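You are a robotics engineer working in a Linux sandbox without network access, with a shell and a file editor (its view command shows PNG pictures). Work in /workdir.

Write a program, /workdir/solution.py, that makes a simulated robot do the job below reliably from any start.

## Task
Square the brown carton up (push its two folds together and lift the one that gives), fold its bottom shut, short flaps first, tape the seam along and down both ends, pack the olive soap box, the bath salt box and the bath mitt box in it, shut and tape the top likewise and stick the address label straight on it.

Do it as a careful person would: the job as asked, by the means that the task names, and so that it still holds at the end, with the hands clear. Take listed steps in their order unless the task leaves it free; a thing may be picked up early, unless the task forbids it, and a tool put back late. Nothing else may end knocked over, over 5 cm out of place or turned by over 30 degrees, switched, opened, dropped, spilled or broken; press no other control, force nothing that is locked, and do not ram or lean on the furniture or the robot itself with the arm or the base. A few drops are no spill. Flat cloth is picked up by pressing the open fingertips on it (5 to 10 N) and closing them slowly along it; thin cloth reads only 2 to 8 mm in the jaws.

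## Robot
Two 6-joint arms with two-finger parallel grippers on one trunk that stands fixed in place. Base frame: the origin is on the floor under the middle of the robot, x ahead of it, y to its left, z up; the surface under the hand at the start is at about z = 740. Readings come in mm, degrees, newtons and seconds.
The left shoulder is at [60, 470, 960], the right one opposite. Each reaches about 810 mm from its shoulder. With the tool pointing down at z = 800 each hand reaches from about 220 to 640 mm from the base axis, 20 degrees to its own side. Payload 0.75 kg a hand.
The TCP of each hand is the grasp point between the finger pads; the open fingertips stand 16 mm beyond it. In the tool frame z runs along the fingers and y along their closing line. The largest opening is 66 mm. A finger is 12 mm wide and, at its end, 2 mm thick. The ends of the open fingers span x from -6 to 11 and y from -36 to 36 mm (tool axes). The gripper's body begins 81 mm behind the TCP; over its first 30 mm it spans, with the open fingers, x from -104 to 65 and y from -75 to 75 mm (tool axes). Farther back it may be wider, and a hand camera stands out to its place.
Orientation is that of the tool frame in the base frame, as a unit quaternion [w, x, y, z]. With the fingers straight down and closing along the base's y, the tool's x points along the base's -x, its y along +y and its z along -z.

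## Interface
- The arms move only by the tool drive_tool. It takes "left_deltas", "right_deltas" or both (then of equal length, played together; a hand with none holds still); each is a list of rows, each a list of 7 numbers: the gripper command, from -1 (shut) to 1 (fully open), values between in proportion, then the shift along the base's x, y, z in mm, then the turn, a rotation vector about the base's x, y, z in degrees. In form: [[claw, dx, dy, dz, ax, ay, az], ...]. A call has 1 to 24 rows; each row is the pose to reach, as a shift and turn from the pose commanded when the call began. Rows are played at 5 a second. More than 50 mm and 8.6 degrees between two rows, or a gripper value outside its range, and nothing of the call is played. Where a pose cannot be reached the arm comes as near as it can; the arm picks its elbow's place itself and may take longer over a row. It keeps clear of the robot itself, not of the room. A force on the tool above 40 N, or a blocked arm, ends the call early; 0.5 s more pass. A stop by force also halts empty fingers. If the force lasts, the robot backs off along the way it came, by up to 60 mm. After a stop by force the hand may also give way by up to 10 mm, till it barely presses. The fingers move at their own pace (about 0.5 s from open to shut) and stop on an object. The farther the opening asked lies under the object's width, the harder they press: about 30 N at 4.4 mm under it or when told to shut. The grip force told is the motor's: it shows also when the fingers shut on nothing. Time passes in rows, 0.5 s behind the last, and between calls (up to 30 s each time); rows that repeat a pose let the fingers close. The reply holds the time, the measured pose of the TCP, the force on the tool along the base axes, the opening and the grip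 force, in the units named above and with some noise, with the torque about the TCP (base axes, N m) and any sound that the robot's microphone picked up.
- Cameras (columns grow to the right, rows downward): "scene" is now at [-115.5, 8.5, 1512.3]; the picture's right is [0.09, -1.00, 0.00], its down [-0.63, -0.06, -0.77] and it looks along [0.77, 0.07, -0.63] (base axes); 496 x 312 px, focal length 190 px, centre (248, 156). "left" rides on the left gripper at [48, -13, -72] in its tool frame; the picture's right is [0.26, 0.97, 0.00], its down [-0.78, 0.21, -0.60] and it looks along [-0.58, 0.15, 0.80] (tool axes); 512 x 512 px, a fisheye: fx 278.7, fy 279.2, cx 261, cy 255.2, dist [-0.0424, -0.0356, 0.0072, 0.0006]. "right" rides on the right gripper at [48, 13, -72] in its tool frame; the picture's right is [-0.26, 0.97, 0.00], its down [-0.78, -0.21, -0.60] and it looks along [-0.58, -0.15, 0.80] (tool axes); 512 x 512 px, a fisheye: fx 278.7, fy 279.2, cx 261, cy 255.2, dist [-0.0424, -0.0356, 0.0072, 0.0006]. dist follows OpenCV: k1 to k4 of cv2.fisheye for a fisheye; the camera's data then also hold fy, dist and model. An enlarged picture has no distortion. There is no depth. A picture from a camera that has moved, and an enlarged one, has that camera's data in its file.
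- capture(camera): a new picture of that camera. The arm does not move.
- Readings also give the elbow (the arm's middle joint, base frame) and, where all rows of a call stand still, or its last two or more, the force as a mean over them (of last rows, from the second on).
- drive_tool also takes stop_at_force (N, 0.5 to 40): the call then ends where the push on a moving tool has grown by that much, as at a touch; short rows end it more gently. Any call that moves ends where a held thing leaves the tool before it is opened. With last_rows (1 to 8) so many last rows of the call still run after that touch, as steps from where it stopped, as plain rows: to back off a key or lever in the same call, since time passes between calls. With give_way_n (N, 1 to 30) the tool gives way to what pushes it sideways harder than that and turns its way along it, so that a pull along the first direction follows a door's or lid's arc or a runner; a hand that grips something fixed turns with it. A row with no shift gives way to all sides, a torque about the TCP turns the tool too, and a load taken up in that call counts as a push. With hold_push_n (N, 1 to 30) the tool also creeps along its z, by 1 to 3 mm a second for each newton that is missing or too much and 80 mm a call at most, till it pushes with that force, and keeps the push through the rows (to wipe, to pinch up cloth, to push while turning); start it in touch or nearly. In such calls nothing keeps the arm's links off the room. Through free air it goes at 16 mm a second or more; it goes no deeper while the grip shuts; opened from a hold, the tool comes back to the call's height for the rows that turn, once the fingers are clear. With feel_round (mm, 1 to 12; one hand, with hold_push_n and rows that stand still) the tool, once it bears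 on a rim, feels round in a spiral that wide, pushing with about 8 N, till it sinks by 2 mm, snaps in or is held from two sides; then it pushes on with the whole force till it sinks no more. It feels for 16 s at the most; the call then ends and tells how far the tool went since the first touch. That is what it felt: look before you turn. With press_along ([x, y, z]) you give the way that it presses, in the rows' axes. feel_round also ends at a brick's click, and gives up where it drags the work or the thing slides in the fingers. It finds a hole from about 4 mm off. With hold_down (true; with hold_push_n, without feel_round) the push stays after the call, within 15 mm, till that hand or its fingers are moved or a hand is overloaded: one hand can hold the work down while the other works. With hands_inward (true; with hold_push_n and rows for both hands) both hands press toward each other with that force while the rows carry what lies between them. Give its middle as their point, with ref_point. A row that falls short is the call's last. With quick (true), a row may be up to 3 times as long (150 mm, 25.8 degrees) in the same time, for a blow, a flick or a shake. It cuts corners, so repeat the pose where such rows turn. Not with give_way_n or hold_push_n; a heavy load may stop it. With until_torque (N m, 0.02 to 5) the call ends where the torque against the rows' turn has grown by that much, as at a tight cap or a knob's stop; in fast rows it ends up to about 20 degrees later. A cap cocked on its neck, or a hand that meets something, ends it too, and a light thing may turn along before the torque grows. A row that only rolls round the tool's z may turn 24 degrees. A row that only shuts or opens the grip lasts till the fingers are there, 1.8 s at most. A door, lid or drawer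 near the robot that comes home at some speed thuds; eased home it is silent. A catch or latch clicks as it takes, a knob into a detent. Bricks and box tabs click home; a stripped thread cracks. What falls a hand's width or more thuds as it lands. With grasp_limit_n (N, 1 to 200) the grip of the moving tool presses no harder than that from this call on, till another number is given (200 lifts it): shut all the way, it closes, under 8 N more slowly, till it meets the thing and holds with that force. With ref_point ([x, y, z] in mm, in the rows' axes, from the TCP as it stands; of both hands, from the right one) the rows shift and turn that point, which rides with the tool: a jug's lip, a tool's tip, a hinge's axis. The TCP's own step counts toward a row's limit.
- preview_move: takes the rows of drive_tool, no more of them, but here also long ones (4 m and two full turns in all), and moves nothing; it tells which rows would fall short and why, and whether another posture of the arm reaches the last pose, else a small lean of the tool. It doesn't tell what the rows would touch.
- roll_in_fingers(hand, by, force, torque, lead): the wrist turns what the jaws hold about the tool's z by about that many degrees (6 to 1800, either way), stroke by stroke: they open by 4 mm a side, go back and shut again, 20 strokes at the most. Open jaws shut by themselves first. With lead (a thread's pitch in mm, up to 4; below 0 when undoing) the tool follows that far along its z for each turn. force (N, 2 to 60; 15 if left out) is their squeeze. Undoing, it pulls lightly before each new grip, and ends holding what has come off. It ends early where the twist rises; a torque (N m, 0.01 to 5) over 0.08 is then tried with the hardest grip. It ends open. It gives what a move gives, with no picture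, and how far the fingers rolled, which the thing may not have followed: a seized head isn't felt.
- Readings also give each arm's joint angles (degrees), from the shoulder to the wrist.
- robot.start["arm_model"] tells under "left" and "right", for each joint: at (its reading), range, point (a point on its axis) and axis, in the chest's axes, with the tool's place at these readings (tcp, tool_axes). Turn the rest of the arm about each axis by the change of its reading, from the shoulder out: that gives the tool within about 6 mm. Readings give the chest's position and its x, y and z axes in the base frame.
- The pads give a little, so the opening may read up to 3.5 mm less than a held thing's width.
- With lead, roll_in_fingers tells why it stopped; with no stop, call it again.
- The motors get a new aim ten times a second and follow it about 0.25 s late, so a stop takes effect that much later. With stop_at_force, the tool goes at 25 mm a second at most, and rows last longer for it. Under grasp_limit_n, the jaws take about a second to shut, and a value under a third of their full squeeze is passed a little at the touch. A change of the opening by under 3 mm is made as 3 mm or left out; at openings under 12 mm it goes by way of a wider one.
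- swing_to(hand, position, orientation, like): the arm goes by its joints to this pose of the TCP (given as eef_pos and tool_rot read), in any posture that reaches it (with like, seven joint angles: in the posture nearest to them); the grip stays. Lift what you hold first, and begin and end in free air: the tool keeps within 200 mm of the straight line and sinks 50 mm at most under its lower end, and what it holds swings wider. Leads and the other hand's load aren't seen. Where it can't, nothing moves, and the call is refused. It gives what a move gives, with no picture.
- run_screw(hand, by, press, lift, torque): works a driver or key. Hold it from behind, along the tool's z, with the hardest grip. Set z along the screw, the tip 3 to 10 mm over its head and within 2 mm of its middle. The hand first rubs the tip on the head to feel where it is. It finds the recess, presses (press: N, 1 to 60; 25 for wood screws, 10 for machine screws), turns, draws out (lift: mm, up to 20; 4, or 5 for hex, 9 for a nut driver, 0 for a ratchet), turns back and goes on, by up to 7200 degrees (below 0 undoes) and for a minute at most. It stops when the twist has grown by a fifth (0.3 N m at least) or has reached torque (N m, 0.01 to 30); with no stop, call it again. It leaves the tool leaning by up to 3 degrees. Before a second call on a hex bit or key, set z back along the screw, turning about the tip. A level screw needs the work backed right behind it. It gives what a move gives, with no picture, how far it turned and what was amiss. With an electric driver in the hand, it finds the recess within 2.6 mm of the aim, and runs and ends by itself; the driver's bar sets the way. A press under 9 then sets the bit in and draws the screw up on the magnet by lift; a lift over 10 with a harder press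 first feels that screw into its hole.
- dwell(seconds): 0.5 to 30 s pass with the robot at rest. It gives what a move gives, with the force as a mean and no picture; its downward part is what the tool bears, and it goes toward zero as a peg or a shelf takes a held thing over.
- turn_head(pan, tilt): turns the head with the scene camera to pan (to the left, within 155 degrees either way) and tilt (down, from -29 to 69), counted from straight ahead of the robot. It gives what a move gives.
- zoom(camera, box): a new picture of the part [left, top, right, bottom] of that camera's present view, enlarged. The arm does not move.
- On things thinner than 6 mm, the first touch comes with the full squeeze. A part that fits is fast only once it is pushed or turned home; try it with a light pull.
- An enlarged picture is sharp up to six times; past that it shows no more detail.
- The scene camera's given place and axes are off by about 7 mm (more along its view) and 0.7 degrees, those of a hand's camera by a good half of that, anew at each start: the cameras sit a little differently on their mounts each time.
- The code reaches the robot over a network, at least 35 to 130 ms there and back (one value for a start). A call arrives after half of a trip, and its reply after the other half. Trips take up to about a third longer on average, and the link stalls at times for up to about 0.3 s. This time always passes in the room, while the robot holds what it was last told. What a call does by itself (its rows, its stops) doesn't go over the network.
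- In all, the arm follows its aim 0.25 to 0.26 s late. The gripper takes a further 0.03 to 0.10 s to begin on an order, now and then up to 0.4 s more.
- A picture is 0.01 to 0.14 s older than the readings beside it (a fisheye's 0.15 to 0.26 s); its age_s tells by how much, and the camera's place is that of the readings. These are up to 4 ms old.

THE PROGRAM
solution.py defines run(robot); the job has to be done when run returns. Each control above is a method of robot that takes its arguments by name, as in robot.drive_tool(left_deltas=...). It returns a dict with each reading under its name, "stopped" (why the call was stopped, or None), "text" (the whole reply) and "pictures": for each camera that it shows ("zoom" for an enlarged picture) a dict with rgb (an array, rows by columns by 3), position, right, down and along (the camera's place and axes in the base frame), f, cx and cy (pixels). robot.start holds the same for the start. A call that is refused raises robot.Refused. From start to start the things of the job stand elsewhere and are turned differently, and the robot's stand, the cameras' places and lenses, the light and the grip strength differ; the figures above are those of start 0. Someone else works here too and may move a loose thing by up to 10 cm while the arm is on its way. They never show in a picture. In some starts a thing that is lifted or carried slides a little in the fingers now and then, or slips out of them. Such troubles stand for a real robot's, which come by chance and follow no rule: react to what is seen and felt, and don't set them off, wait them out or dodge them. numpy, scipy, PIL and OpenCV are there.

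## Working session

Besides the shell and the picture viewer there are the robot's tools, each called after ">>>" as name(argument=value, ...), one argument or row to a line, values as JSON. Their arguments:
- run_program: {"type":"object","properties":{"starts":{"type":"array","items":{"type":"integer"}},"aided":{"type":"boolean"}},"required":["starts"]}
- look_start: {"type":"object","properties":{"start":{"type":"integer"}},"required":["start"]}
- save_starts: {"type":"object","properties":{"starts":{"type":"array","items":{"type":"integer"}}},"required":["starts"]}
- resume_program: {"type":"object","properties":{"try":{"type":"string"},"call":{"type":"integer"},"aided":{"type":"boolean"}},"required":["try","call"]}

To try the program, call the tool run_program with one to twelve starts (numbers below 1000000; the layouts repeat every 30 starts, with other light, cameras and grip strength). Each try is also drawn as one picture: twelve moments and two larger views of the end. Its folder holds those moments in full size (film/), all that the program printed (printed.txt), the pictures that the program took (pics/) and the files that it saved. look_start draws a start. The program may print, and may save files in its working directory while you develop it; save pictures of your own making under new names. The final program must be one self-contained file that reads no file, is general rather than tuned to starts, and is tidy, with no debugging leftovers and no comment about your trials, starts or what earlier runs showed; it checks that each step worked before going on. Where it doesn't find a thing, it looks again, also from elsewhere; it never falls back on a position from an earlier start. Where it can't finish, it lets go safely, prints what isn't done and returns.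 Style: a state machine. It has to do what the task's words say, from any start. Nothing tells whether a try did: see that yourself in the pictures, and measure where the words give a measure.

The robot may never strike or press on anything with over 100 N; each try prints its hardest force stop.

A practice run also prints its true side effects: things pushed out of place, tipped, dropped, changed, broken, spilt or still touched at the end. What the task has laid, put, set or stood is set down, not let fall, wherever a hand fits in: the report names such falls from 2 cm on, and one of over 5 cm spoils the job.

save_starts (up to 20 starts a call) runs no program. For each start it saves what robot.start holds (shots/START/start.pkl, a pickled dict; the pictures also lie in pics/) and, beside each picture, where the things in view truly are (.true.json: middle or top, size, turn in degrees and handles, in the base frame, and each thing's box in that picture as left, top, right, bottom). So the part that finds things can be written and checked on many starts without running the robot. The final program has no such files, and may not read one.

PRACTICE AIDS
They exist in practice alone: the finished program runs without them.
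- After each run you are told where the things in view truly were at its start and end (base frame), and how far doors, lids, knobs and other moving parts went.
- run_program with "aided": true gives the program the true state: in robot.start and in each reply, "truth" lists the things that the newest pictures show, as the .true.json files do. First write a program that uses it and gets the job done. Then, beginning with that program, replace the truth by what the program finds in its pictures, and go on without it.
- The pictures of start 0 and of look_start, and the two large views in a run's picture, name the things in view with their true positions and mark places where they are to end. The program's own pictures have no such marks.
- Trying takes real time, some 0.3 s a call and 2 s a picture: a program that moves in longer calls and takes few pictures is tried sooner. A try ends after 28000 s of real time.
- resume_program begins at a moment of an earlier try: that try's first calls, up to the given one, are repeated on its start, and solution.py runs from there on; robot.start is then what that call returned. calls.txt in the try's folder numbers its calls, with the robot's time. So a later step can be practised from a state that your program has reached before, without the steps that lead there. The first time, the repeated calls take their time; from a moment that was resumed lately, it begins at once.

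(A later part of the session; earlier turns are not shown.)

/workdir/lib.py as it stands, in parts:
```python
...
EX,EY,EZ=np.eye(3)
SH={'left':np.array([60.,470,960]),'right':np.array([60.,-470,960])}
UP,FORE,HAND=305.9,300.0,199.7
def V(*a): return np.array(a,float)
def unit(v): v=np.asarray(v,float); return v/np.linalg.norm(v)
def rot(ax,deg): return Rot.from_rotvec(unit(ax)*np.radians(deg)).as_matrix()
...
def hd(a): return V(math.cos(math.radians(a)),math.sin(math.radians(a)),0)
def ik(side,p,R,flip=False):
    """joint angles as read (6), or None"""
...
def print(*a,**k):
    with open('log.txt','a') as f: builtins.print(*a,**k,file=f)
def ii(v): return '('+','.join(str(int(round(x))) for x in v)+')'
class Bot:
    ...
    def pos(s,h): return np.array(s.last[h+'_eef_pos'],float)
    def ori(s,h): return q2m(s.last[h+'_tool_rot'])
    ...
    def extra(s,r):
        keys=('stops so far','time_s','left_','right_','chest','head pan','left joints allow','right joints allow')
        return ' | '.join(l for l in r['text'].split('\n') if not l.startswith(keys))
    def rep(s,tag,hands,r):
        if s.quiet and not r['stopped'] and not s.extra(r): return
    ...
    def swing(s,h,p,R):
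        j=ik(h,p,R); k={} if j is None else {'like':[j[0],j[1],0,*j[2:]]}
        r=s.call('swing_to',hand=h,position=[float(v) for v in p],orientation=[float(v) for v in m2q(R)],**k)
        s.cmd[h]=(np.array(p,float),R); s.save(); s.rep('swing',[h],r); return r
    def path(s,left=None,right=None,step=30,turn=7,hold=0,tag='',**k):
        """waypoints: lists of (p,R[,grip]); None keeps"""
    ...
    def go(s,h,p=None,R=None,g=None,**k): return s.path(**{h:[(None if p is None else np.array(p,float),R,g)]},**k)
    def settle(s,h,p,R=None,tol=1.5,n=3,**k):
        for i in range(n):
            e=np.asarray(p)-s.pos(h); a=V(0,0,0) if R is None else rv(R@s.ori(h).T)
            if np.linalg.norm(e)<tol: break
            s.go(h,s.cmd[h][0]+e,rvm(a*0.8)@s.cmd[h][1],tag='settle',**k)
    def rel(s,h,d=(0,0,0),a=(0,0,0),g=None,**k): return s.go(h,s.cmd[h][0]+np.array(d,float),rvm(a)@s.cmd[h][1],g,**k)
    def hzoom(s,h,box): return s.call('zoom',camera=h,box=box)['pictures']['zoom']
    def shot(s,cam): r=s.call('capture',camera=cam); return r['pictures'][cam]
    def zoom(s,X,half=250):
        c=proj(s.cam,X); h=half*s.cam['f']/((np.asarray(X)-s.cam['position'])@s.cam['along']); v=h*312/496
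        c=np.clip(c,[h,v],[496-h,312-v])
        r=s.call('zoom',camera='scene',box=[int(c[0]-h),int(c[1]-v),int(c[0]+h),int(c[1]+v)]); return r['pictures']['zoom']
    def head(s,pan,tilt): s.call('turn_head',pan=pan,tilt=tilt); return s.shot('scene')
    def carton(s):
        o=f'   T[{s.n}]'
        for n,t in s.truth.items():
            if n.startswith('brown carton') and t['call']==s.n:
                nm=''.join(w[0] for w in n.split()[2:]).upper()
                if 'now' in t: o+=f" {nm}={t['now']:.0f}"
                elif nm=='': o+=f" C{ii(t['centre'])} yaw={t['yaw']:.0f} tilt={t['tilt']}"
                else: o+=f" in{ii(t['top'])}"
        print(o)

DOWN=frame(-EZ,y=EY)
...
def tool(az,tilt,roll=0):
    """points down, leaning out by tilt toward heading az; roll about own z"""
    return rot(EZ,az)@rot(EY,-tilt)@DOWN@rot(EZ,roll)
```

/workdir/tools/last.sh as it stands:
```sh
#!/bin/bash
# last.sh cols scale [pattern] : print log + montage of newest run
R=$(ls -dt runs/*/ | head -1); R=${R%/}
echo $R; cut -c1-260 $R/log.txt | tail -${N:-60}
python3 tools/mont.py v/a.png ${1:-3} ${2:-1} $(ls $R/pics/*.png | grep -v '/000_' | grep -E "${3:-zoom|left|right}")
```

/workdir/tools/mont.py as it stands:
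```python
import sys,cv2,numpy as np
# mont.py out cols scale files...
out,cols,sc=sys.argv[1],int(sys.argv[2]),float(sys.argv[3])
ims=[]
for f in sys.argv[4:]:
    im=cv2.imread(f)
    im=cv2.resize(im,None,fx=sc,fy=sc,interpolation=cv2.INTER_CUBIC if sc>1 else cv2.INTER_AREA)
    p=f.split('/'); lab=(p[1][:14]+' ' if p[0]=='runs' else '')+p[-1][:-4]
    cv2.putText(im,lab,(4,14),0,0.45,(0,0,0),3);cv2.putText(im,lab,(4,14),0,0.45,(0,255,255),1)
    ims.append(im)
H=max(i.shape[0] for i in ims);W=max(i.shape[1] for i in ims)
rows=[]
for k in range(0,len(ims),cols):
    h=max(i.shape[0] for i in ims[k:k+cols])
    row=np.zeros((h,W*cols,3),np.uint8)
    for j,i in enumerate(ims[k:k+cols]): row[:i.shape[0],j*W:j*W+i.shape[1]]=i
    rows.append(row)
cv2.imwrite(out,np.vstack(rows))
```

>>> resume_program(
  try="008_start6",
  call=12,
  aided=true,
)

```text
start 6: the program ran to its end; ended at 26 s after 16 calls; force stops 0; side effects: parcel right is still touched; parcel left is still touched; picture: runs/009_start6/film.png
truly, at the start (base frame, mm): brown carton middle [372.0, 64.0, 742.0], turned -96.0 degrees; olive soap box middle [434.0, 440.0, 776.0], turned -156.0 degrees; brown carton inside top [330.0, 68.0, 813.0], turned -96.0 degrees; bath salt box middle [430.0, 353.0, 781.0], turned -156.0 degrees; bath mitt box middle [494.0, 296.0, 779.0], turned -156.0 degrees; address label middle [432.0, -455.0, 815.0], turned -90.0 degrees; brown carton back wall middle [358.0, -75.0, 751.0], turned to 178.0 degrees (shut 90.0, open 0.0); brown carton back bottom flap middle [275.0, -67.0, 751.0], turned to 0.0 degrees (shut 90.0, open 0.0); brown carton back top flap middle [442.0, -83.0, 751.0], turned to 0.0 degrees (shut 90.0, open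 0.0); brown carton left wall middle [375.0, 94.0, 748.0], turned to 2.0 degrees (shut 90.0, open 0.0); brown carton front bottom flap middle [288.0, 72.0, 742.0], turned to 0.0 degrees (shut 90.0, open 0.0); brown carton left bottom flap middle [295.0, 102.0, 748.0], turned to 0.0 degrees (shut 90.0, open 0.0); brown carton front top flap middle [455.0, 56.0, 742.0], turned to 0.0 degrees (shut 90.0, open 0.0); brown carton left top flap middle [454.0, 87.0, 748.0], turned to 0.0 degrees (shut 90.0, open 0.0); gift board middle [448.0, 361.0, 744.0], turned -156.0 degrees; red tape gun middle [420.0, -310.0, 769.0], turned 0.0 degrees
truly, at the end (base frame, mm): brown carton middle [375.0, 64.0, 750.0], turned -95.0 degrees; olive soap box middle [434.0, 440.0, 776.0], turned -156.0 degrees; brown carton inside top [333.0, 73.0, 822.0], turned -95.0 degrees; bath salt box middle [430.0, 353.0, 781.0], turned -156.0 degrees; bath mitt box middle [494.0, 296.0, 779.0], turned -156.0 degrees; address label middle [432.0, -455.0, 815.0], turned -90.0 degrees; brown carton left wall middle [377.0, 94.0, 754.0], turned to 2.0 degrees (shut 90.0, open 0.0); brown carton right wall middle [360.0, -105.0, 767.0], turned to 2.0 degrees (shut 90.0, open 0.0); brown carton left top flap middle [457.0, 87.0, 754.0], turned to 0.0 degrees (shut 90.0, open 0.0); brown carton back wall middle [363.0, -74.0, 771.0], turned to 178.0 degrees (shut 90.0, open 0.0); brown carton right top flap middle [440.0, -112.0, 767.0], turned to -0.0 degrees (shut 90.0, open 0.0); brown carton left bottom flap middle [298.0, 101.0, 754.0], turned to 0.0 degrees (shut 90.0, open 0.0); brown carton front top flap middle [458.0, 57.0, 750.0], turned to 0.0 degrees (shut 90.0, open 0.0); brown carton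 back bottom flap middle [279.0, -67.0, 771.0], turned to 0.0 degrees (shut 90.0, open 0.0); brown carton back top flap middle [446.0, -82.0, 771.0], turned to 0.0 degrees (shut 90.0, open 0.0); brown carton front bottom flap middle [291.0, 71.0, 750.0], turned to 0.0 degrees (shut 90.0, open 0.0)
truly, parts that move: brown carton back wall turns from 90 (shut) to 0 (open) degrees: 178 at the start, 178 to 178 on the way, 178 at the end; brown carton back bottom flap turns from 90 (shut) to 0 (open) degrees: 0 at the start, 0 to 0 on the way, 0 at the end; brown carton back top flap turns from 90 (shut) to 0 (open) degrees: 0 at the start, 0 to 0 on the way, 0 at the end; brown carton left wall turns from 90 (shut) to 0 (open) degrees: 2 at the start, 2 to 2 on the way, 2 at the end; brown carton front bottom flap turns from 90 (shut) to 0 (open) degrees: 0 at the start, 0 to 0 on the way, 0 at the end; brown carton left bottom flap turns from 90 (shut) to 0 (open) degrees: 0 at the start, 0 to 0 on the way, 0 at the end; brown carton front top flap turns from 90 (shut) to 0 (open) degrees: 0 at the start, 0 to 0 on the way, 0 at the end; brown carton left top flap turns from 90 (shut) to 0 (open) degrees: 0 at the start, 0 to 0 on the way, 0 at the end
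```

```bash
cd /workdir && tools/last.sh 4 0.8
```

```text
runs/009_start6
[14] t=17.8 in L p(383,178,762) e(-5,4,-4) F(-5,3,4) w66 R p(341,-192,757) e(-5,-4,-5) F(-5,-4,4) w0 
   T[14] C(372,64,742) yaw=-96 tilt=0 in(330,68,813) BW=178 BBF=0 BTF=0 LW=2 FBF=0 LBF=0 FTF=0 LTF=0
[15] t=18.6 in L p(383,174,762) e(-5,5,-4) F(-6,4,5) w66 R p(341,-188,757) e(-5,-4,-5) F(-5,-4,4) w0 
   T[15] C(372,64,742) yaw=-96 tilt=0 in(330,68,813) BW=178 BBF=0 BTF=0 LW=2 FBF=0 LBF=0 FTF=0 LTF=0
[16] t=19.4 in L p(383,170,762) e(-5,5,-4) F(-5,4,5) w66 R p(342,-184,757) e(-5,-4,-5) F(-6,-5,5) w0 
   T[16] C(372,64,742) yaw=-96 tilt=0 in(330,68,813) BW=178 BBF=0 BTF=0 LW=2 FBF=0 LBF=0 FTF=0 LTF=0
[17] t=20.1 in L p(382,166,761) e(-5,5,-4) F(-5,4,4) w66 R p(342,-180,758) e(-4,-4,-4) F(-5,-4,3) w0 
   T[17] C(372,64,742) yaw=-96 tilt=0 in(330,68,813) BW=178 BBF=0 BTF=0 LW=2 FBF=0 LBF=0 FTF=0 LTF=0
[18] t=20.9 in L p(385,165,762) e(-2,7,-4) F(-6,6,5) w66 R p(344,-179,756) e(-3,-7,-6) F(-6,-6,3) w0 
   T[18] C(373,63,742) yaw=-95 tilt=0 in(331,67,814) BW=178 BBF=0 BTF=0 LW=2 FBF=0 LBF=0 FTF=0 LTF=0
[19] t=21.9 in L p(386,164,761) e(0,11,-4) F(-6,8,7) w66 R p(346,-178,756) e(-1,-10,-6) F(-6,-9,4) w0 
   T[19] C(374,63,742) yaw=-95 tilt=0 in(332,67,814) BW=178 BBF=0 BTF=0 LW=2 FBF=0 LBF=0 FTF=0 LTF=0
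[23] t=23.0 up R p(345,-178,755) e(-3,-12,-15) F(-1,-5,-6) w0 
   T[23] C(373,63,742) yaw=-95 tilt=0 in(331,67,813) BW=178 BBF=0 BTF=0 LW=2 FBF=0 LBF=0 FTF=0 LTF=0 RW=2 RTF=-0
[24] t=23.8 up R p(346,-178,762) e(-2,-14,-16) F(1,-6,-7) w0 
   T[24] C(374,63,744) yaw=-95 tilt=1 in(332,68,816) BW=178 BBF=0 BTF=0 LW=2 FBF=0 LBF=0 FTF=0 LTF=0 RW=2 RTF=-0
[25] t=24.6 up R p(347,-178,769) e(-1,-16,-17) F(0,-6,-5) w0 
   T[25] C(374,63,746) yaw=-95 tilt=2 in(332,70,818) BW=178 BBF=0 BTF=0 LW=2 FBF=0 LBF=0 FTF=0 LTF=0 RW=2 RTF=-0
[26] t=25.4 up R p(348,-178,776) e(-1,-18,-18) F(-2,-8,-7) w0 
   T[26] C(374,63,748) yaw=-95 tilt=4 in(333,72,820) BW=178 BBF=0 BTF=0 LW=2 FBF=0 LBF=0 FTF=0 LTF=0 RW=2 RTF=-0
[27] t=26.2 up R p(349,-178,783) e(0,-19,-19) F(-2,-9,-6) w0 
   T[27] C(375,64,750) yaw=-95 tilt=5 in(333,73,822) BW=178 BBF=0 BTF=0 LW=2 FBF=0 LBF=0 FTF=0 LTF=0 RW=2 RTF=-0
```

View /workdir/v/a.png

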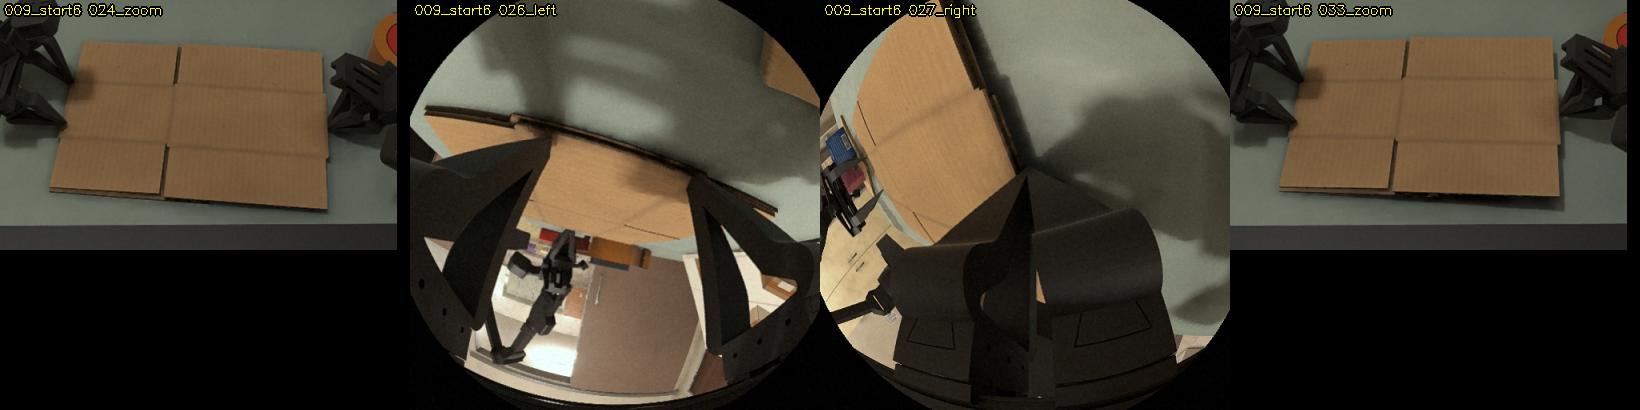

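```bash
cd /workdir && cat > solution.py <<'E'
import sys; sys.path.insert(0,'/workdir')
from lib import *
def run(robot):
    b=Bot(robot,('009_start6',27))
    t=b.truth['brown carton']; C=V(*t['centre'][:2],740); u=hd(t['yaw']); v=np.cross(EZ,u)
    b.shot('scene')
    for i in range(8):
        b.path(left=(b.cmd['left'][0]+u*4,None),right=(b.cmd['right'][0]-u*5,None),tag='in'); b.carton()
        if b.truth['brown carton left wall']['now']>12 or b.last['stopped']: break
    b.zoom(C+u*70,260); b.shot('left'); b.shot('right')
    for i in range(6):
        b.rel('right',-u*9+EZ*12,tag='up'); b.carton()
    b.zoom(C+u*70,260)
E
```

```text
(no output)
```

>>> resume_program(
  try="009_start6",
  call=27,
  aided=true,
)

```text
start 6: the program ran to its end; ended at 38 s after 19 calls; force stops 0; side effects: parcel right is still touched; parcel left is still touched; picture: runs/010_start6/film.png
truly, at the start (base frame, mm): brown carton middle [372.0, 64.0, 742.0], turned -96.0 degrees; olive soap box middle [434.0, 440.0, 776.0], turned -156.0 degrees; brown carton inside top [330.0, 68.0, 813.0], turned -96.0 degrees; bath salt box middle [430.0, 353.0, 781.0], turned -156.0 degrees; bath mitt box middle [494.0, 296.0, 779.0], turned -156.0 degrees; address label middle [432.0, -455.0, 815.0], turned -90.0 degrees; brown carton back wall middle [358.0, -75.0, 751.0], turned to 178.0 degrees (shut 90.0, open 0.0); brown carton back bottom flap middle [275.0, -67.0, 751.0], turned to 0.0 degrees (shut 90.0, open 0.0); brown carton back top flap middle [442.0, -83.0, 751.0], turned to 0.0 degrees (shut 90.0, open 0.0); brown carton left wall middle [375.0, 94.0, 748.0], turned to 2.0 degrees (shut 90.0, open 0.0); brown carton front bottom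 flap middle [288.0, 72.0, 742.0], turned to 0.0 degrees (shut 90.0, open 0.0); brown carton left bottom flap middle [295.0, 102.0, 748.0], turned to 0.0 degrees (shut 90.0, open 0.0); brown carton front top flap middle [455.0, 56.0, 742.0], turned to 0.0 degrees (shut 90.0, open 0.0); brown carton left top flap middle [454.0, 87.0, 748.0], turned to 0.0 degrees (shut 90.0, open 0.0); gift board middle [448.0, 361.0, 744.0], turned -156.0 degrees; red tape gun middle [420.0, -310.0, 769.0], turned 0.0 degrees
truly, at the end (base frame, mm): brown carton middle [407.0, 77.0, 753.0], turned -95.0 degrees; olive soap box middle [434.0, 440.0, 776.0], turned -156.0 degrees; brown carton inside top [366.0, 89.0, 825.0], turned -95.0 degrees; bath salt box middle [430.0, 353.0, 781.0], turned -156.0 degrees; bath mitt box middle [494.0, 296.0, 779.0], turned -156.0 degrees; address label middle [432.0, -455.0, 815.0], turned -90.0 degrees; brown carton left wall middle [410.0, 107.0, 756.0], turned to 2.0 degrees (shut 90.0, open 0.0); brown carton right wall middle [393.0, -91.0, 776.0], turned to 2.0 degrees (shut 90.0, open 0.0); brown carton left top flap middle [490.0, 100.0, 756.0], turned to 0.0 degrees (shut 90.0, open 0.0); brown carton back wall middle [395.0, -61.0, 779.0], turned to 178.0 degrees (shut 90.0, open 0.0); brown carton left bottom flap middle [330.0, 114.0, 756.0], turned to 0.0 degrees (shut 90.0, open 0.0); brown carton right top flap middle [472.0, -98.0, 776.0], turned to -0.0 degrees (shut 90.0, open 0.0); brown carton front top flap middle [491.0, 70.0, 753.0], turned to 0.0 degrees (shut 90.0, open 0.0); brown carton front bottom flap middle [324.0, 84.0, 753.0], turned to 0.0 degrees (shut 90.0, open 0.0); brown carton back bottom flap middle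 [312.0, -53.0, 779.0], turned to 0.0 degrees (shut 90.0, open 0.0); brown carton back top flap middle [479.0, -68.0, 779.0], turned to 0.0 degrees (shut 90.0, open 0.0)
truly, parts that move: brown carton back wall turns from 90 (shut) to 0 (open) degrees: 178 at the start, 178 to 178 on the way, 178 at the end; brown carton back bottom flap turns from 90 (shut) to 0 (open) degrees: 0 at the start, 0 to 0 on the way, 0 at the end; brown carton back top flap turns from 90 (shut) to 0 (open) degrees: 0 at the start, 0 to 0 on the way, 0 at the end; brown carton left wall turns from 90 (shut) to 0 (open) degrees: 2 at the start, 2 to 2.1 on the way, 2 at the end; brown carton front bottom flap turns from 90 (shut) to 0 (open) degrees: 0 at the start, 0 to 0 on the way, 0 at the end; brown carton left bottom flap turns from 90 (shut) to 0 (open) degrees: 0 at the start, 0 to 0 on the way, 0 at the end; brown carton front top flap turns from 90 (shut) to 0 (open) degrees: 0 at the start, 0 to 0 on the way, 0 at the end; brown carton left top flap turns from 90 (shut) to 0 (open) degrees: 0 at the start, 0 to 0 on the way, 0 at the end
```

```bash
cd /workdir && tools/last.sh 4 0.8
```

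```text
runs/010_start6
[29] t=27.1 in L p(389,165,761) e(3,16,-4) F(-9,15,11) w66 R p(350,-177,784) e(1,-24,-18) F(-4,-15,-3) w0 
   T[29] C(376,64,751) yaw=-95 tilt=5 in(334,74,822) BW=178 BBF=0 BTF=0 LW=2 FBF=0 LBF=0 FTF=0 LTF=0 RW=2 RTF=-0
[30] t=27.9 in L p(392,166,762) e(7,21,-4) F(-9,18,13) w66 R p(355,-175,786) e(5,-27,-15) F(-6,-19,0) w0 
   T[30] C(379,66,751) yaw=-94 tilt=5 in(338,76,823) BW=178 BBF=0 BTF=0 LW=2 FBF=0 LBF=0 FTF=0 LTF=0 RW=2 RTF=-0
[31] t=28.6 in L p(399,167,762) e(13,25,-3) F(-6,17,12) w66 R p(358,-172,789) e(8,-29,-13) F(-7,-20,2) w0 
   T[31] C(385,69,752) yaw=-95 tilt=6 in(343,80,823) BW=178 BBF=0 BTF=0 LW=2 FBF=0 LBF=0 FTF=0 LTF=0 RW=2 RTF=-0
[32] t=29.4 in L p(403,167,763) e(18,30,-3) F(-7,20,13) w66 R p(361,-171,790) e(11,-32,-12) F(-9,-25,6) w0 
   T[32] C(389,70,752) yaw=-95 tilt=6 in(347,81,824) BW=178 BBF=0 BTF=0 LW=2 FBF=0 LBF=0 FTF=0 LTF=0 RW=2 RTF=-0
[33] t=30.2 in L p(406,167,762) e(22,34,-3) F(-8,22,15) w66 R p(364,-169,788) e(14,-36,-14) F(-10,-27,6) w0 
   T[33] C(392,71,752) yaw=-95 tilt=6 in(351,82,823) BW=178 BBF=0 BTF=0 LW=2 FBF=0 LBF=0 FTF=0 LTF=0 RW=2 RTF=-0
[34] t=31.0 in L p(410,168,763) e(26,38,-3) F(-10,26,18) w66 R p(367,-169,786) e(16,-40,-16) F(-12,-31,6) w0 
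   T[34] C(395,72,751) yaw=-95 tilt=5 in(354,82,823) BW=178 BBF=0 BTF=0 LW=2 FBF=0 LBF=0 FTF=0 LTF=0 RW=2 RTF=-0
[35] t=31.9 in L p(413,168,762) e(29,43,-3) F(-8,28,18) w66 R p(370,-168,785) e(19,-44,-17) F(-12,-32,5) w0 
   T[35] C(398,73,751) yaw=-95 tilt=5 in(357,83,822) BW=178 BBF=0 BTF=0 LW=2 FBF=0 LBF=0 FTF=0 LTF=0 RW=2 RTF=-0
[36] t=32.7 in L p(417,168,762) e(33,46,-3) F(-8,30,18) w66 R p(373,-167,784) e(21,-49,-18) F(-12,-35,6) w0 
   T[36] C(402,73,751) yaw=-95 tilt=5 in(360,84,822) BW=178 BBF=0 BTF=0 LW=2 FBF=0 LBF=0 FTF=0 LTF=0 RW=2 RTF=-0
[40] t=33.7 up R p(379,-166,787) e(26,-57,-27) F(-10,-35,0) w0 
   T[40] C(405,75,751) yaw=-95 tilt=6 in(364,85,823) BW=178 BBF=0 BTF=0 LW=2 FBF=0 LBF=0 FTF=0 LTF=0 RW=2 RTF=-0
   ! margin right -4.3
[41] t=34.5 up R p(379,-166,788) e(26,-66,-38) F(-2,-1,0) w0 right hand out of reach, approached as far as the arm can: row 1 (row 1: joint 6 at its end (1 is at the shoulder); short by 7.0 mm and 0.0 degrees) | stopped in row 1 (right hand): the arm was block
   T[41] C(406,75,752) yaw=-95 tilt=6 in(365,86,823) BW=178 BBF=0 BTF=0 LW=2 FBF=0 LBF=0 FTF=0 LTF=0 RW=2 RTF=-0
   ! margin right -4.3
[42] t=35.3 up R p(378,-166,787) e(-2,-9,-12) F(0,-2,-6) w0 
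   T[42] C(406,75,751) yaw=-95 tilt=6 in(364,86,823) BW=178 BBF=0 BTF=0 LW=2 FBF=0 LBF=0 FTF=0 LTF=0 RW=2 RTF=-0
   ! margin right -0.2
[43] t=36.1 up R p(378,-166,788) e(-3,-18,-24) F(-1,-2,-5) w0 right hand out of reach, approached as far as the arm can: row 1 (row 1: joint 6 at its end (1 is at the shoulder); short by 17.0 mm and 1.0 degrees)
   T[43] C(406,75,752) yaw=-95 tilt=6 in(364,86,823) BW=178 BBF=0 BTF=0 LW=2 FBF=0 LBF=0 FTF=0 LTF=0 RW=2 RTF=-0
[44] t=36.9 up R p(379,-165,790) e(-2,-26,-33) F(1,-2,-6) w0 right hand out of reach, approached as far as the arm can: row 1 (row 1: joint 6 at its end (1 is at the shoulder); short by 9.0 mm and 1.0 degrees)
   T[44] C(406,76,752) yaw=-95 tilt=6 in(365,87,824) BW=178 BBF=0 BTF=0 LW=2 FBF=0 LBF=0 FTF=0 LTF=0 RW=2 RTF=-0
[45] t=37.6 up R p(380,-164,794) e(-3,-34,-42) F(0,-4,-6) w0 right hand out of reach, approached as far as the arm can: row 1 (row 1: joint 6 at its end (1 is at the shoulder); short by 10.0 mm and 1.0 degrees)
   T[45] C(407,77,753) yaw=-95 tilt=7 in(366,89,825) BW=178 BBF=0 BTF=0 LW=2 FBF=0 LBF=0 FTF=0 LTF=0 RW=2 RTF=-0
```

View /workdir/v/a.png

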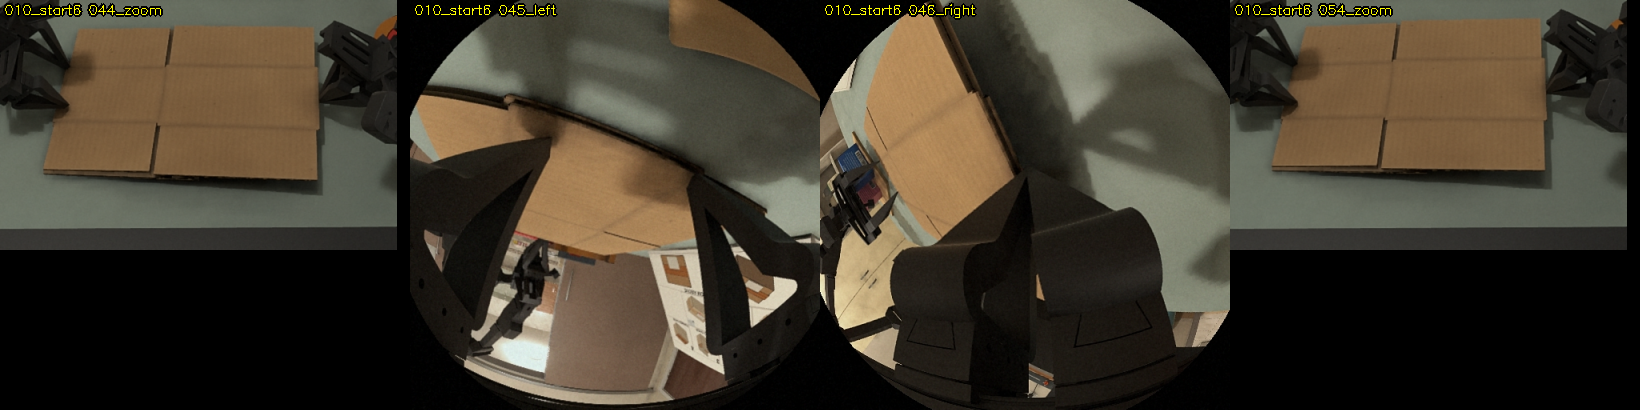

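```bash
cd /workdir
python3 - <<'E'
s=open('lib.py').read()
s=s.replace("    def rel(s,h","""    def touch(s,h,d,dist=25,f=5,step=2):
        return s.rel(h,unit(d)*dist,step=step,stop_at_force=f,tag='touch')
    def rel(s,h""")
s=s.replace("""    def carton(s):
        o=f'   T[{s.n}]'""","""    def ang(s,n='left wall'): return s.truth['brown carton '+n]['now']
    def carton(s):
        o=f'   T[{s.n}]'""")
s=s.replace("if 'now' in t: o+=f\" {nm}={t['now']:.0f}\"","if 'now' in t: o+=f\" {nm}={t['now']:.0f}\" if abs(t['now'])>0.6 and nm not in('BW','RW') else ''")
s=s.replace("""else: o+=f" in{ii(t['top'])}\"""","else: pass")
s=s.replace("""        return ' | '.join(l for l in r['text'].split('\\n') if not l.startswith(keys))""","""        return ' | '.join(l[:130] for l in r['text'].split('\\n') if not l.startswith(keys))""")
open('lib.py','w').write(s)
E
cat > solution.py <<'E'
import sys; sys.path.insert(0,'/workdir')
from lib import *
def run(robot):
    b=Bot(robot,('008_start6',4))
    t=b.truth['brown carton']; C=V(*t['centre'][:2],740); u=hd(t['yaw']); v=np.cross(EZ,u)
    R={'left':tool(t['yaw'],30,-90),'right':tool(t['yaw']+180,30,90)}
    P={'left':C-u*112-16*R['left'][:,2],'right':C+u*252-16*R['right'][:,2]}
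    z0={}
    b.quiet=True
    for h in SH:
        print(ik(h,P[h],R[h]))
        b.swing(h,P[h]+EZ*90,R[h]); b.go(h,P[h]+EZ*20,R[h],-1,hold=2); b.settle(h,P[h]+EZ*15)
        b.touch(h,-EZ); z0[h]=b.pos(h)[2]; print(h,'touch',z0[h],P[h][2],b.last[h+'_force'])
        b.rel(h,EZ*10)
    b.mem['z0']=z0; b.shot('scene')
    for dl,dr in [(1.7,6.6),(1,8),(3,5)]:
        b.quiet=True
        for h,d in (('left',dl),('right',dr)): b.settle(h,V(*P[h][:2],z0[h]+d),tol=0.8,n=5)
        c0={h:b.cmd[h] for h in SH}
        b.quiet=False
        for s in (14,8,8,8,8,8):
            b.path(left=(b.cmd['left'][0]+u*s,None),right=(b.cmd['right'][0]-u*s,None),tag='in',step=4); 
            print('     h',b.pos('left')[2]-z0['left'],b.pos('right')[2]-z0['right'],b.ang())
            if b.ang()>6: break
        b.carton(); b.zoom(C+u*70,260)
        if b.ang()>6: return
        b.path(left=c0['left'],right=c0['right'])
E
```

```text
(no output)
```

>>> resume_program(
  try="008_start6",
  call=4,
  aided=true,
)

```text
start 6: the program ran to its end; ended at 66 s after 62 calls; force stops 1, the hardest at 40 N; side effects: parcel back is still touched; picture: runs/011_start6/film.png
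truly, at the start (base frame, mm): brown carton middle [372.0, 64.0, 742.0], turned -96.0 degrees; olive soap box middle [434.0, 440.0, 776.0], turned -156.0 degrees; brown carton inside top [330.0, 68.0, 813.0], turned -96.0 degrees; bath salt box middle [430.0, 353.0, 781.0], turned -156.0 degrees; bath mitt box middle [494.0, 296.0, 779.0], turned -156.0 degrees; address label middle [432.0, -455.0, 815.0], turned -90.0 degrees; brown carton back wall middle [358.0, -75.0, 751.0], turned to 178.0 degrees (shut 90.0, open 0.0); brown carton back bottom flap middle [275.0, -67.0, 751.0], turned to 0.0 degrees (shut 90.0, open 0.0); brown carton back top flap middle [442.0, -83.0, 751.0], turned to 0.0 degrees (shut 90.0, open 0.0); brown carton left wall middle [375.0, 94.0, 748.0], turned to 2.0 degrees (shut 90.0, open 0.0); brown carton front bottom flap middle [288.0, 72.0, 742.0], turned to 0.0 degrees (shut 90.0, open 0.0); brown carton left bottom flap middle [295.0, 102.0, 748.0], turned to 0.0 degrees (shut 90.0, open 0.0); brown carton front top flap middle [455.0, 56.0, 742.0], turned to 0.0 degrees (shut 90.0, open 0.0); brown carton left top flap middle [454.0, 87.0, 748.0], turned to 0.0 degrees (shut 90.0, open 0.0); gift board middle [448.0, 361.0, 744.0], turned -156.0 degrees; red tape gun middle [420.0, -310.0, 769.0], turned 0.0 degrees
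truly, at the end (base frame, mm): brown carton middle [370.0, 11.0, 745.0], turned -96.0 degrees; olive soap box middle [434.0, 440.0, 776.0], turned -156.0 degrees; brown carton inside top [328.0, 13.0, 817.0], turned -96.0 degrees; bath salt box middle [430.0, 353.0, 781.0], turned -156.0 degrees; bath mitt box middle [494.0, 296.0, 779.0], turned -156.0 degrees; address label middle [432.0, -455.0, 815.0], turned -90.0 degrees; brown carton back wall middle [355.0, -129.0, 749.0], turned to 178.0 degrees (shut 90.0, open 0.0); brown carton back bottom flap middle [271.0, -119.0, 749.0], turned to 0.0 degrees (shut 90.0, open 0.0); brown carton back top flap middle [438.0, -138.0, 749.0], turned to 0.0 degrees (shut 90.0, open 0.0); brown carton left wall middle [374.0, 40.0, 753.0], turned to 2.0 degrees (shut 90.0, open 0.0); red tape gun middle [420.0, -310.0, 769.0], turned 0.0 degrees; brown carton left bottom flap middle [294.0, 49.0, 753.0], turned to 0.0 degrees (shut 90.0, open 0.0); brown carton left top flap middle [453.0, 31.0, 753.0], turned to 0.0 degrees (shut 90.0, open 0.0); gift board middle [448.0, 361.0, 744.0], turned -156.0 degrees; brown carton front bottom flap middle [287.0, 20.0, 745.0], turned to 0.0 degrees (shut 90.0, open 0.0); brown carton front top flap middle [454.0, 1.0, 745.0], turned to 0.0 degrees (shut 90.0, open 0.0)
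truly, parts that move: brown carton back wall turns from 90 (shut) to 0 (open) degrees: 178 at the start, 178 to 178 on the way, 178 at the end; brown carton back bottom flap turns from 90 (shut) to 0 (open) degrees: 0 at the start, 0 to 0 on the way, 0 at the end; brown carton back top flap turns from 90 (shut) to 0 (open) degrees: 0 at the start, 0 to 0 on the way, 0 at the end; brown carton left wall turns from 90 (shut) to 0 (open) degrees: 2 at the start, 2 to 2 on the way, 2 at the end; brown carton front bottom flap turns from 90 (shut) to 0 (open) degrees: 0 at the start, 0 to 0 on the way, 0 at the end; brown carton left bottom flap turns from 90 (shut) to 0 (open) degrees: 0 at the start, 0 to 0 on the way, 0 at the end; brown carton front top flap turns from 90 (shut) to 0 (open) degrees: 0 at the start, 0 to 0 on the way, 0 at the end; brown carton left top flap turns from 90 (shut) to 0 (open) degrees: 0 at the start, 0 to 0 on the way, 0 at the end
```

```bash
cd /workdir && tools/last.sh 3 0.9
```

```text
runs/011_start6
[ 29.2  33.8 112.4  55.2  34.  -23.7]
[10] t=15.0 touch L p(384,184,753) e(-6,3,5) F(-2,1,4) w0 stopped in row 11 (left hand): the force on the tool changed by as much as was asked; the commanded pose now lies on the row's lin
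left touch 752.8 753.856406460551 [-2.1, 1.0, 4.0]
[ 32.7  28.1 125.8  75.7  23.8 -31.6]
[17] t=24.8 touch R p(344,-195,754) e(-5,-4,5) F(-4,-3,6) w0 stopped in row 11 (right hand): the force on the tool changed by as much as was asked; the commanded pose now lies on the row's li
right touch 753.6 753.856406460551 [-3.5, -3.4, 5.6]
[27] t=32.5 in L p(381,170,755) e(-2,3,-4) F(-7,6,4) w0 R p(349,-180,767) e(0,-1,-2) F(-5,-4,3) w0 
     h 2.400000000000091 13.5 2.0
[28] t=33.5 in L p(380,163,755) e(-2,4,-4) F(-5,5,5) w0 R p(349,-171,769) e(0,0,0) F(-6,-4,3) w0 
     h 2.300000000000068 15.5 2.0
[29] t=34.5 in L p(381,154,755) e(0,3,-4) F(-6,6,5) w0 R p(351,-164,770) e(0,-1,1) F(-5,-4,4) w0 
     h 2.2000000000000455 15.899999999999977 2.0
[30] t=35.5 in L p(381,148,755) e(0,4,-4) F(-4,5,5) w0 R p(352,-156,769) e(0,-2,1) F(-6,-4,3) w0 
     h 2.2000000000000455 15.699999999999932 2.0
[31] t=36.5 in L p(379,138,755) e(-1,3,-3) F(-7,5,5) w0 R p(353,-148,770) e(0,-1,1) F(-5,-5,4) w0 
     h 2.5 16.100000000000023 2.0
[32] t=37.5 in L p(379,131,755) e(0,4,-4) F(-5,5,4) w0 R p(354,-140,769) e(0,-1,1) F(-6,-5,4) w0 
     h 2.300000000000068 15.699999999999932 2.0
   T[32] C(370,25,742) yaw=-96 tilt=0 LW=2
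[34] t=38.5  L p(378,166,753) e(-7,-15,-6) F(4,-10,0) w0 R p(350,-189,764) e(3,3,-5) F(6,4,-7) w0 
[43] t=46.2 in L p(383,170,756) e(-3,2,-5) F(-6,3,4) w0 R p(346,-187,765) e(0,-1,0) F(-4,-3,2) w0 
     h 3.6000000000000227 11.399999999999977 2.0
[44] t=47.2 in L p(384,162,758) e(-2,2,-4) F(-5,4,3) w0 R p(347,-178,766) e(0,-1,0) F(-6,-5,4) w0 
     h 4.800000000000068 12.100000000000023 2.0
[45] t=48.3 in L p(383,154,758) e(-2,2,-4) F(-6,4,4) w0 R p(348,-170,766) e(0,0,1) F(-5,-4,4) w0 
     h 4.900000000000091 12.299999999999955 2.0
[46] t=49.2 in L p(382,146,758) e(-2,2,-4) F(-6,5,3) w0 R p(349,-163,766) e(0,-1,1) F(-5,-5,4) w0 
     h 5.0 12.600000000000023 2.0
[47] t=50.2 in L p(381,138,757) e(-2,2,-5) F(-6,5,4) w0 R p(350,-155,766) e(0,-1,1) F(-5,-5,4) w0 
     h 4.2000000000000455 12.399999999999977 2.0
[48] t=51.2 in L p(380,130,757) e(-2,2,-4) F(-6,5,3) w0 R p(351,-146,766) e(0,-1,1) F(-4,-5,3) w0 
     h 4.400000000000091 12.5 2.0
   T[48] C(371,18,742) yaw=-96 tilt=0 LW=2
[50] t=52.3  L p(383,172,753) e(-5,-9,-9) F(6,-6,-4) w0 R p(348,-196,763) e(3,4,-3) F(6,6,-5) w0 
[59] t=60.0 in L p(380,173,758) e(-3,4,-10) F(-3,2,-1) w0 R p(350,-186,762) e(15,-3,17) F(-10,-16,30) w0 
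     h 5.100000000000023 8.600000000000023 2.0
[60] t=60.9 in L p(380,163,761) e(-3,2,-7) F(-5,3,2) w0 R p(352,-179,762) e(17,-4,17) F(-10,-16,30) w0 
     h 8.100000000000023 8.699999999999932 2.0
[61] t=61.9 in L p(380,155,763) e(-2,2,-4) F(-5,5,5) w0 R p(354,-171,762) e(18,-4,17) F(-9,-16,29) w0 
     h 10.600000000000023 8.699999999999932 2.0
[62] t=62.9 in L p(380,147,763) e(-1,2,-5) F(-5,4,3) w0 R p(356,-164,762) e(18,-5,17) F(-8,-15,27) w0 
     h 10.200000000000045 8.699999999999932 2.0
[63] t=63.9 in L p(379,141,762) e(-1,4,-6) F(-7,8,5) w0 R p(356,-158,762) e(18,-6,16) F(-10,-19,28) w0 
     h 9.100000000000023 8.399999999999977 2.0
[64] t=64.9 in L p(382,142,762) e(2,13,-6) F(2,-1,0) w0 R p(358,-155,764) e(19,-11,19) F(2,1,1) w0 stopped in row 2 (right hand): the force on the tool passed its limit at 40 N (the readings are from after the stop); the commande
     h 9.200000000000045 10.799999999999955 2.0
   T[64] C(382,35,745) yaw=-96 tilt=2 LW=2
[66] t=66.0  L p(384,182,761) e(0,-1,-7) F(6,-5,-7) w0 R p(344,-182,763) e(10,15,17) F(7,11,13) w0 
```

```bash
cd /workdir && python3 - <<'E'
s=open('lib.py').read()
s=s.replace("LO=V(","""def fk(side,j):
    sg=1 if side=='right' else -1
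    up=math.radians(90-11.31-j[1]); fo=math.radians(90-j[1]-j[2]); A=rot(EZ,sg*j[0]); ra=A[:,0]
    w=SH[side]+UP*(ra*math.cos(up)+EZ*math.sin(up))+FORE*(ra*math.cos(fo)+EZ*math.sin(fo))
    R=A@rot(EY,-math.degrees(fo))@rot(EX,sg*j[3])@rot(EY,j[4])@np.column_stack([-EZ,EY,EX])@rot(EZ,sg*j[5])
    return w+HAND*R[:,2],R
LO=V(""")
s=s.replace("l[:130]","l[:getattr(s,'cut',130)]")
open('lib.py','w').write(s)
E
python3 -c "
from lib import *
from builtins import print
for h in SH:
  j=V(30,20,80,25,60,-40); print(ik(h,*fk(h,j)))
"
cat > solution.py <<'E'
import sys; sys.path.insert(0,'/workdir')
from lib import *
def run(robot):
    b=Bot(robot); b.quiet=True; b.cut=400
    rng=np.random.default_rng(int(abs(b.pos('left')[0])*10)); out=[]
    def ok(h,j):
        p,R=fk(h,j); sg=1 if h=='left' else -1
        return (j>LO+8).all() and (j<HI-8).all() and j[4]>15 and p[2]>900 and 230<p[0]<520 and p[1]*sg>110 and R[2,2]<0.1
    for blk in range(9):
        J={}
        for h in SH:
            while 1:
                j=V(rng.uniform(-30,70),rng.uniform(-30,55),rng.uniform(25,130),rng.uniform(-90,90),rng.uniform(25,110),rng.uniform(-100,100))
                if ok(h,j) and fk(h,j)[0][2]<1080:
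                    try: b.swing(h,*fk(h,j)); break
                    except robot.Refused: pass
            J[h]=j
        for i in range(16):
            for h in SH:
                for k in range(200):
                    j=J[h]+rng.choice([-2.5,-1,-.3,0,.3,1,2.5],6)
                    if ok(h,j): J[h]=j; break
            r=b.path(left=fk('left',J['left']),right=fk('right',J['right']),step=48,turn=8.4,hold=int(i%4==3)*3)
            out.append((blk,i,{h:(J[h].copy(),ik(h,b.pos(h),b.ori(h)),r[h+'_joint angles'],r[h+'_force'],r[h+'_torque']) for h in SH},r['stopped']))
    pickle.dump(out,open('data.pkl','wb'))
    b.swing('left',V(330,200,800),DOWN) if 0 else None
E
```

```text
[ 30.  20.  80.  25.  60. -40.]
[ 30.  20.  80.  25.  60. -40.]
```

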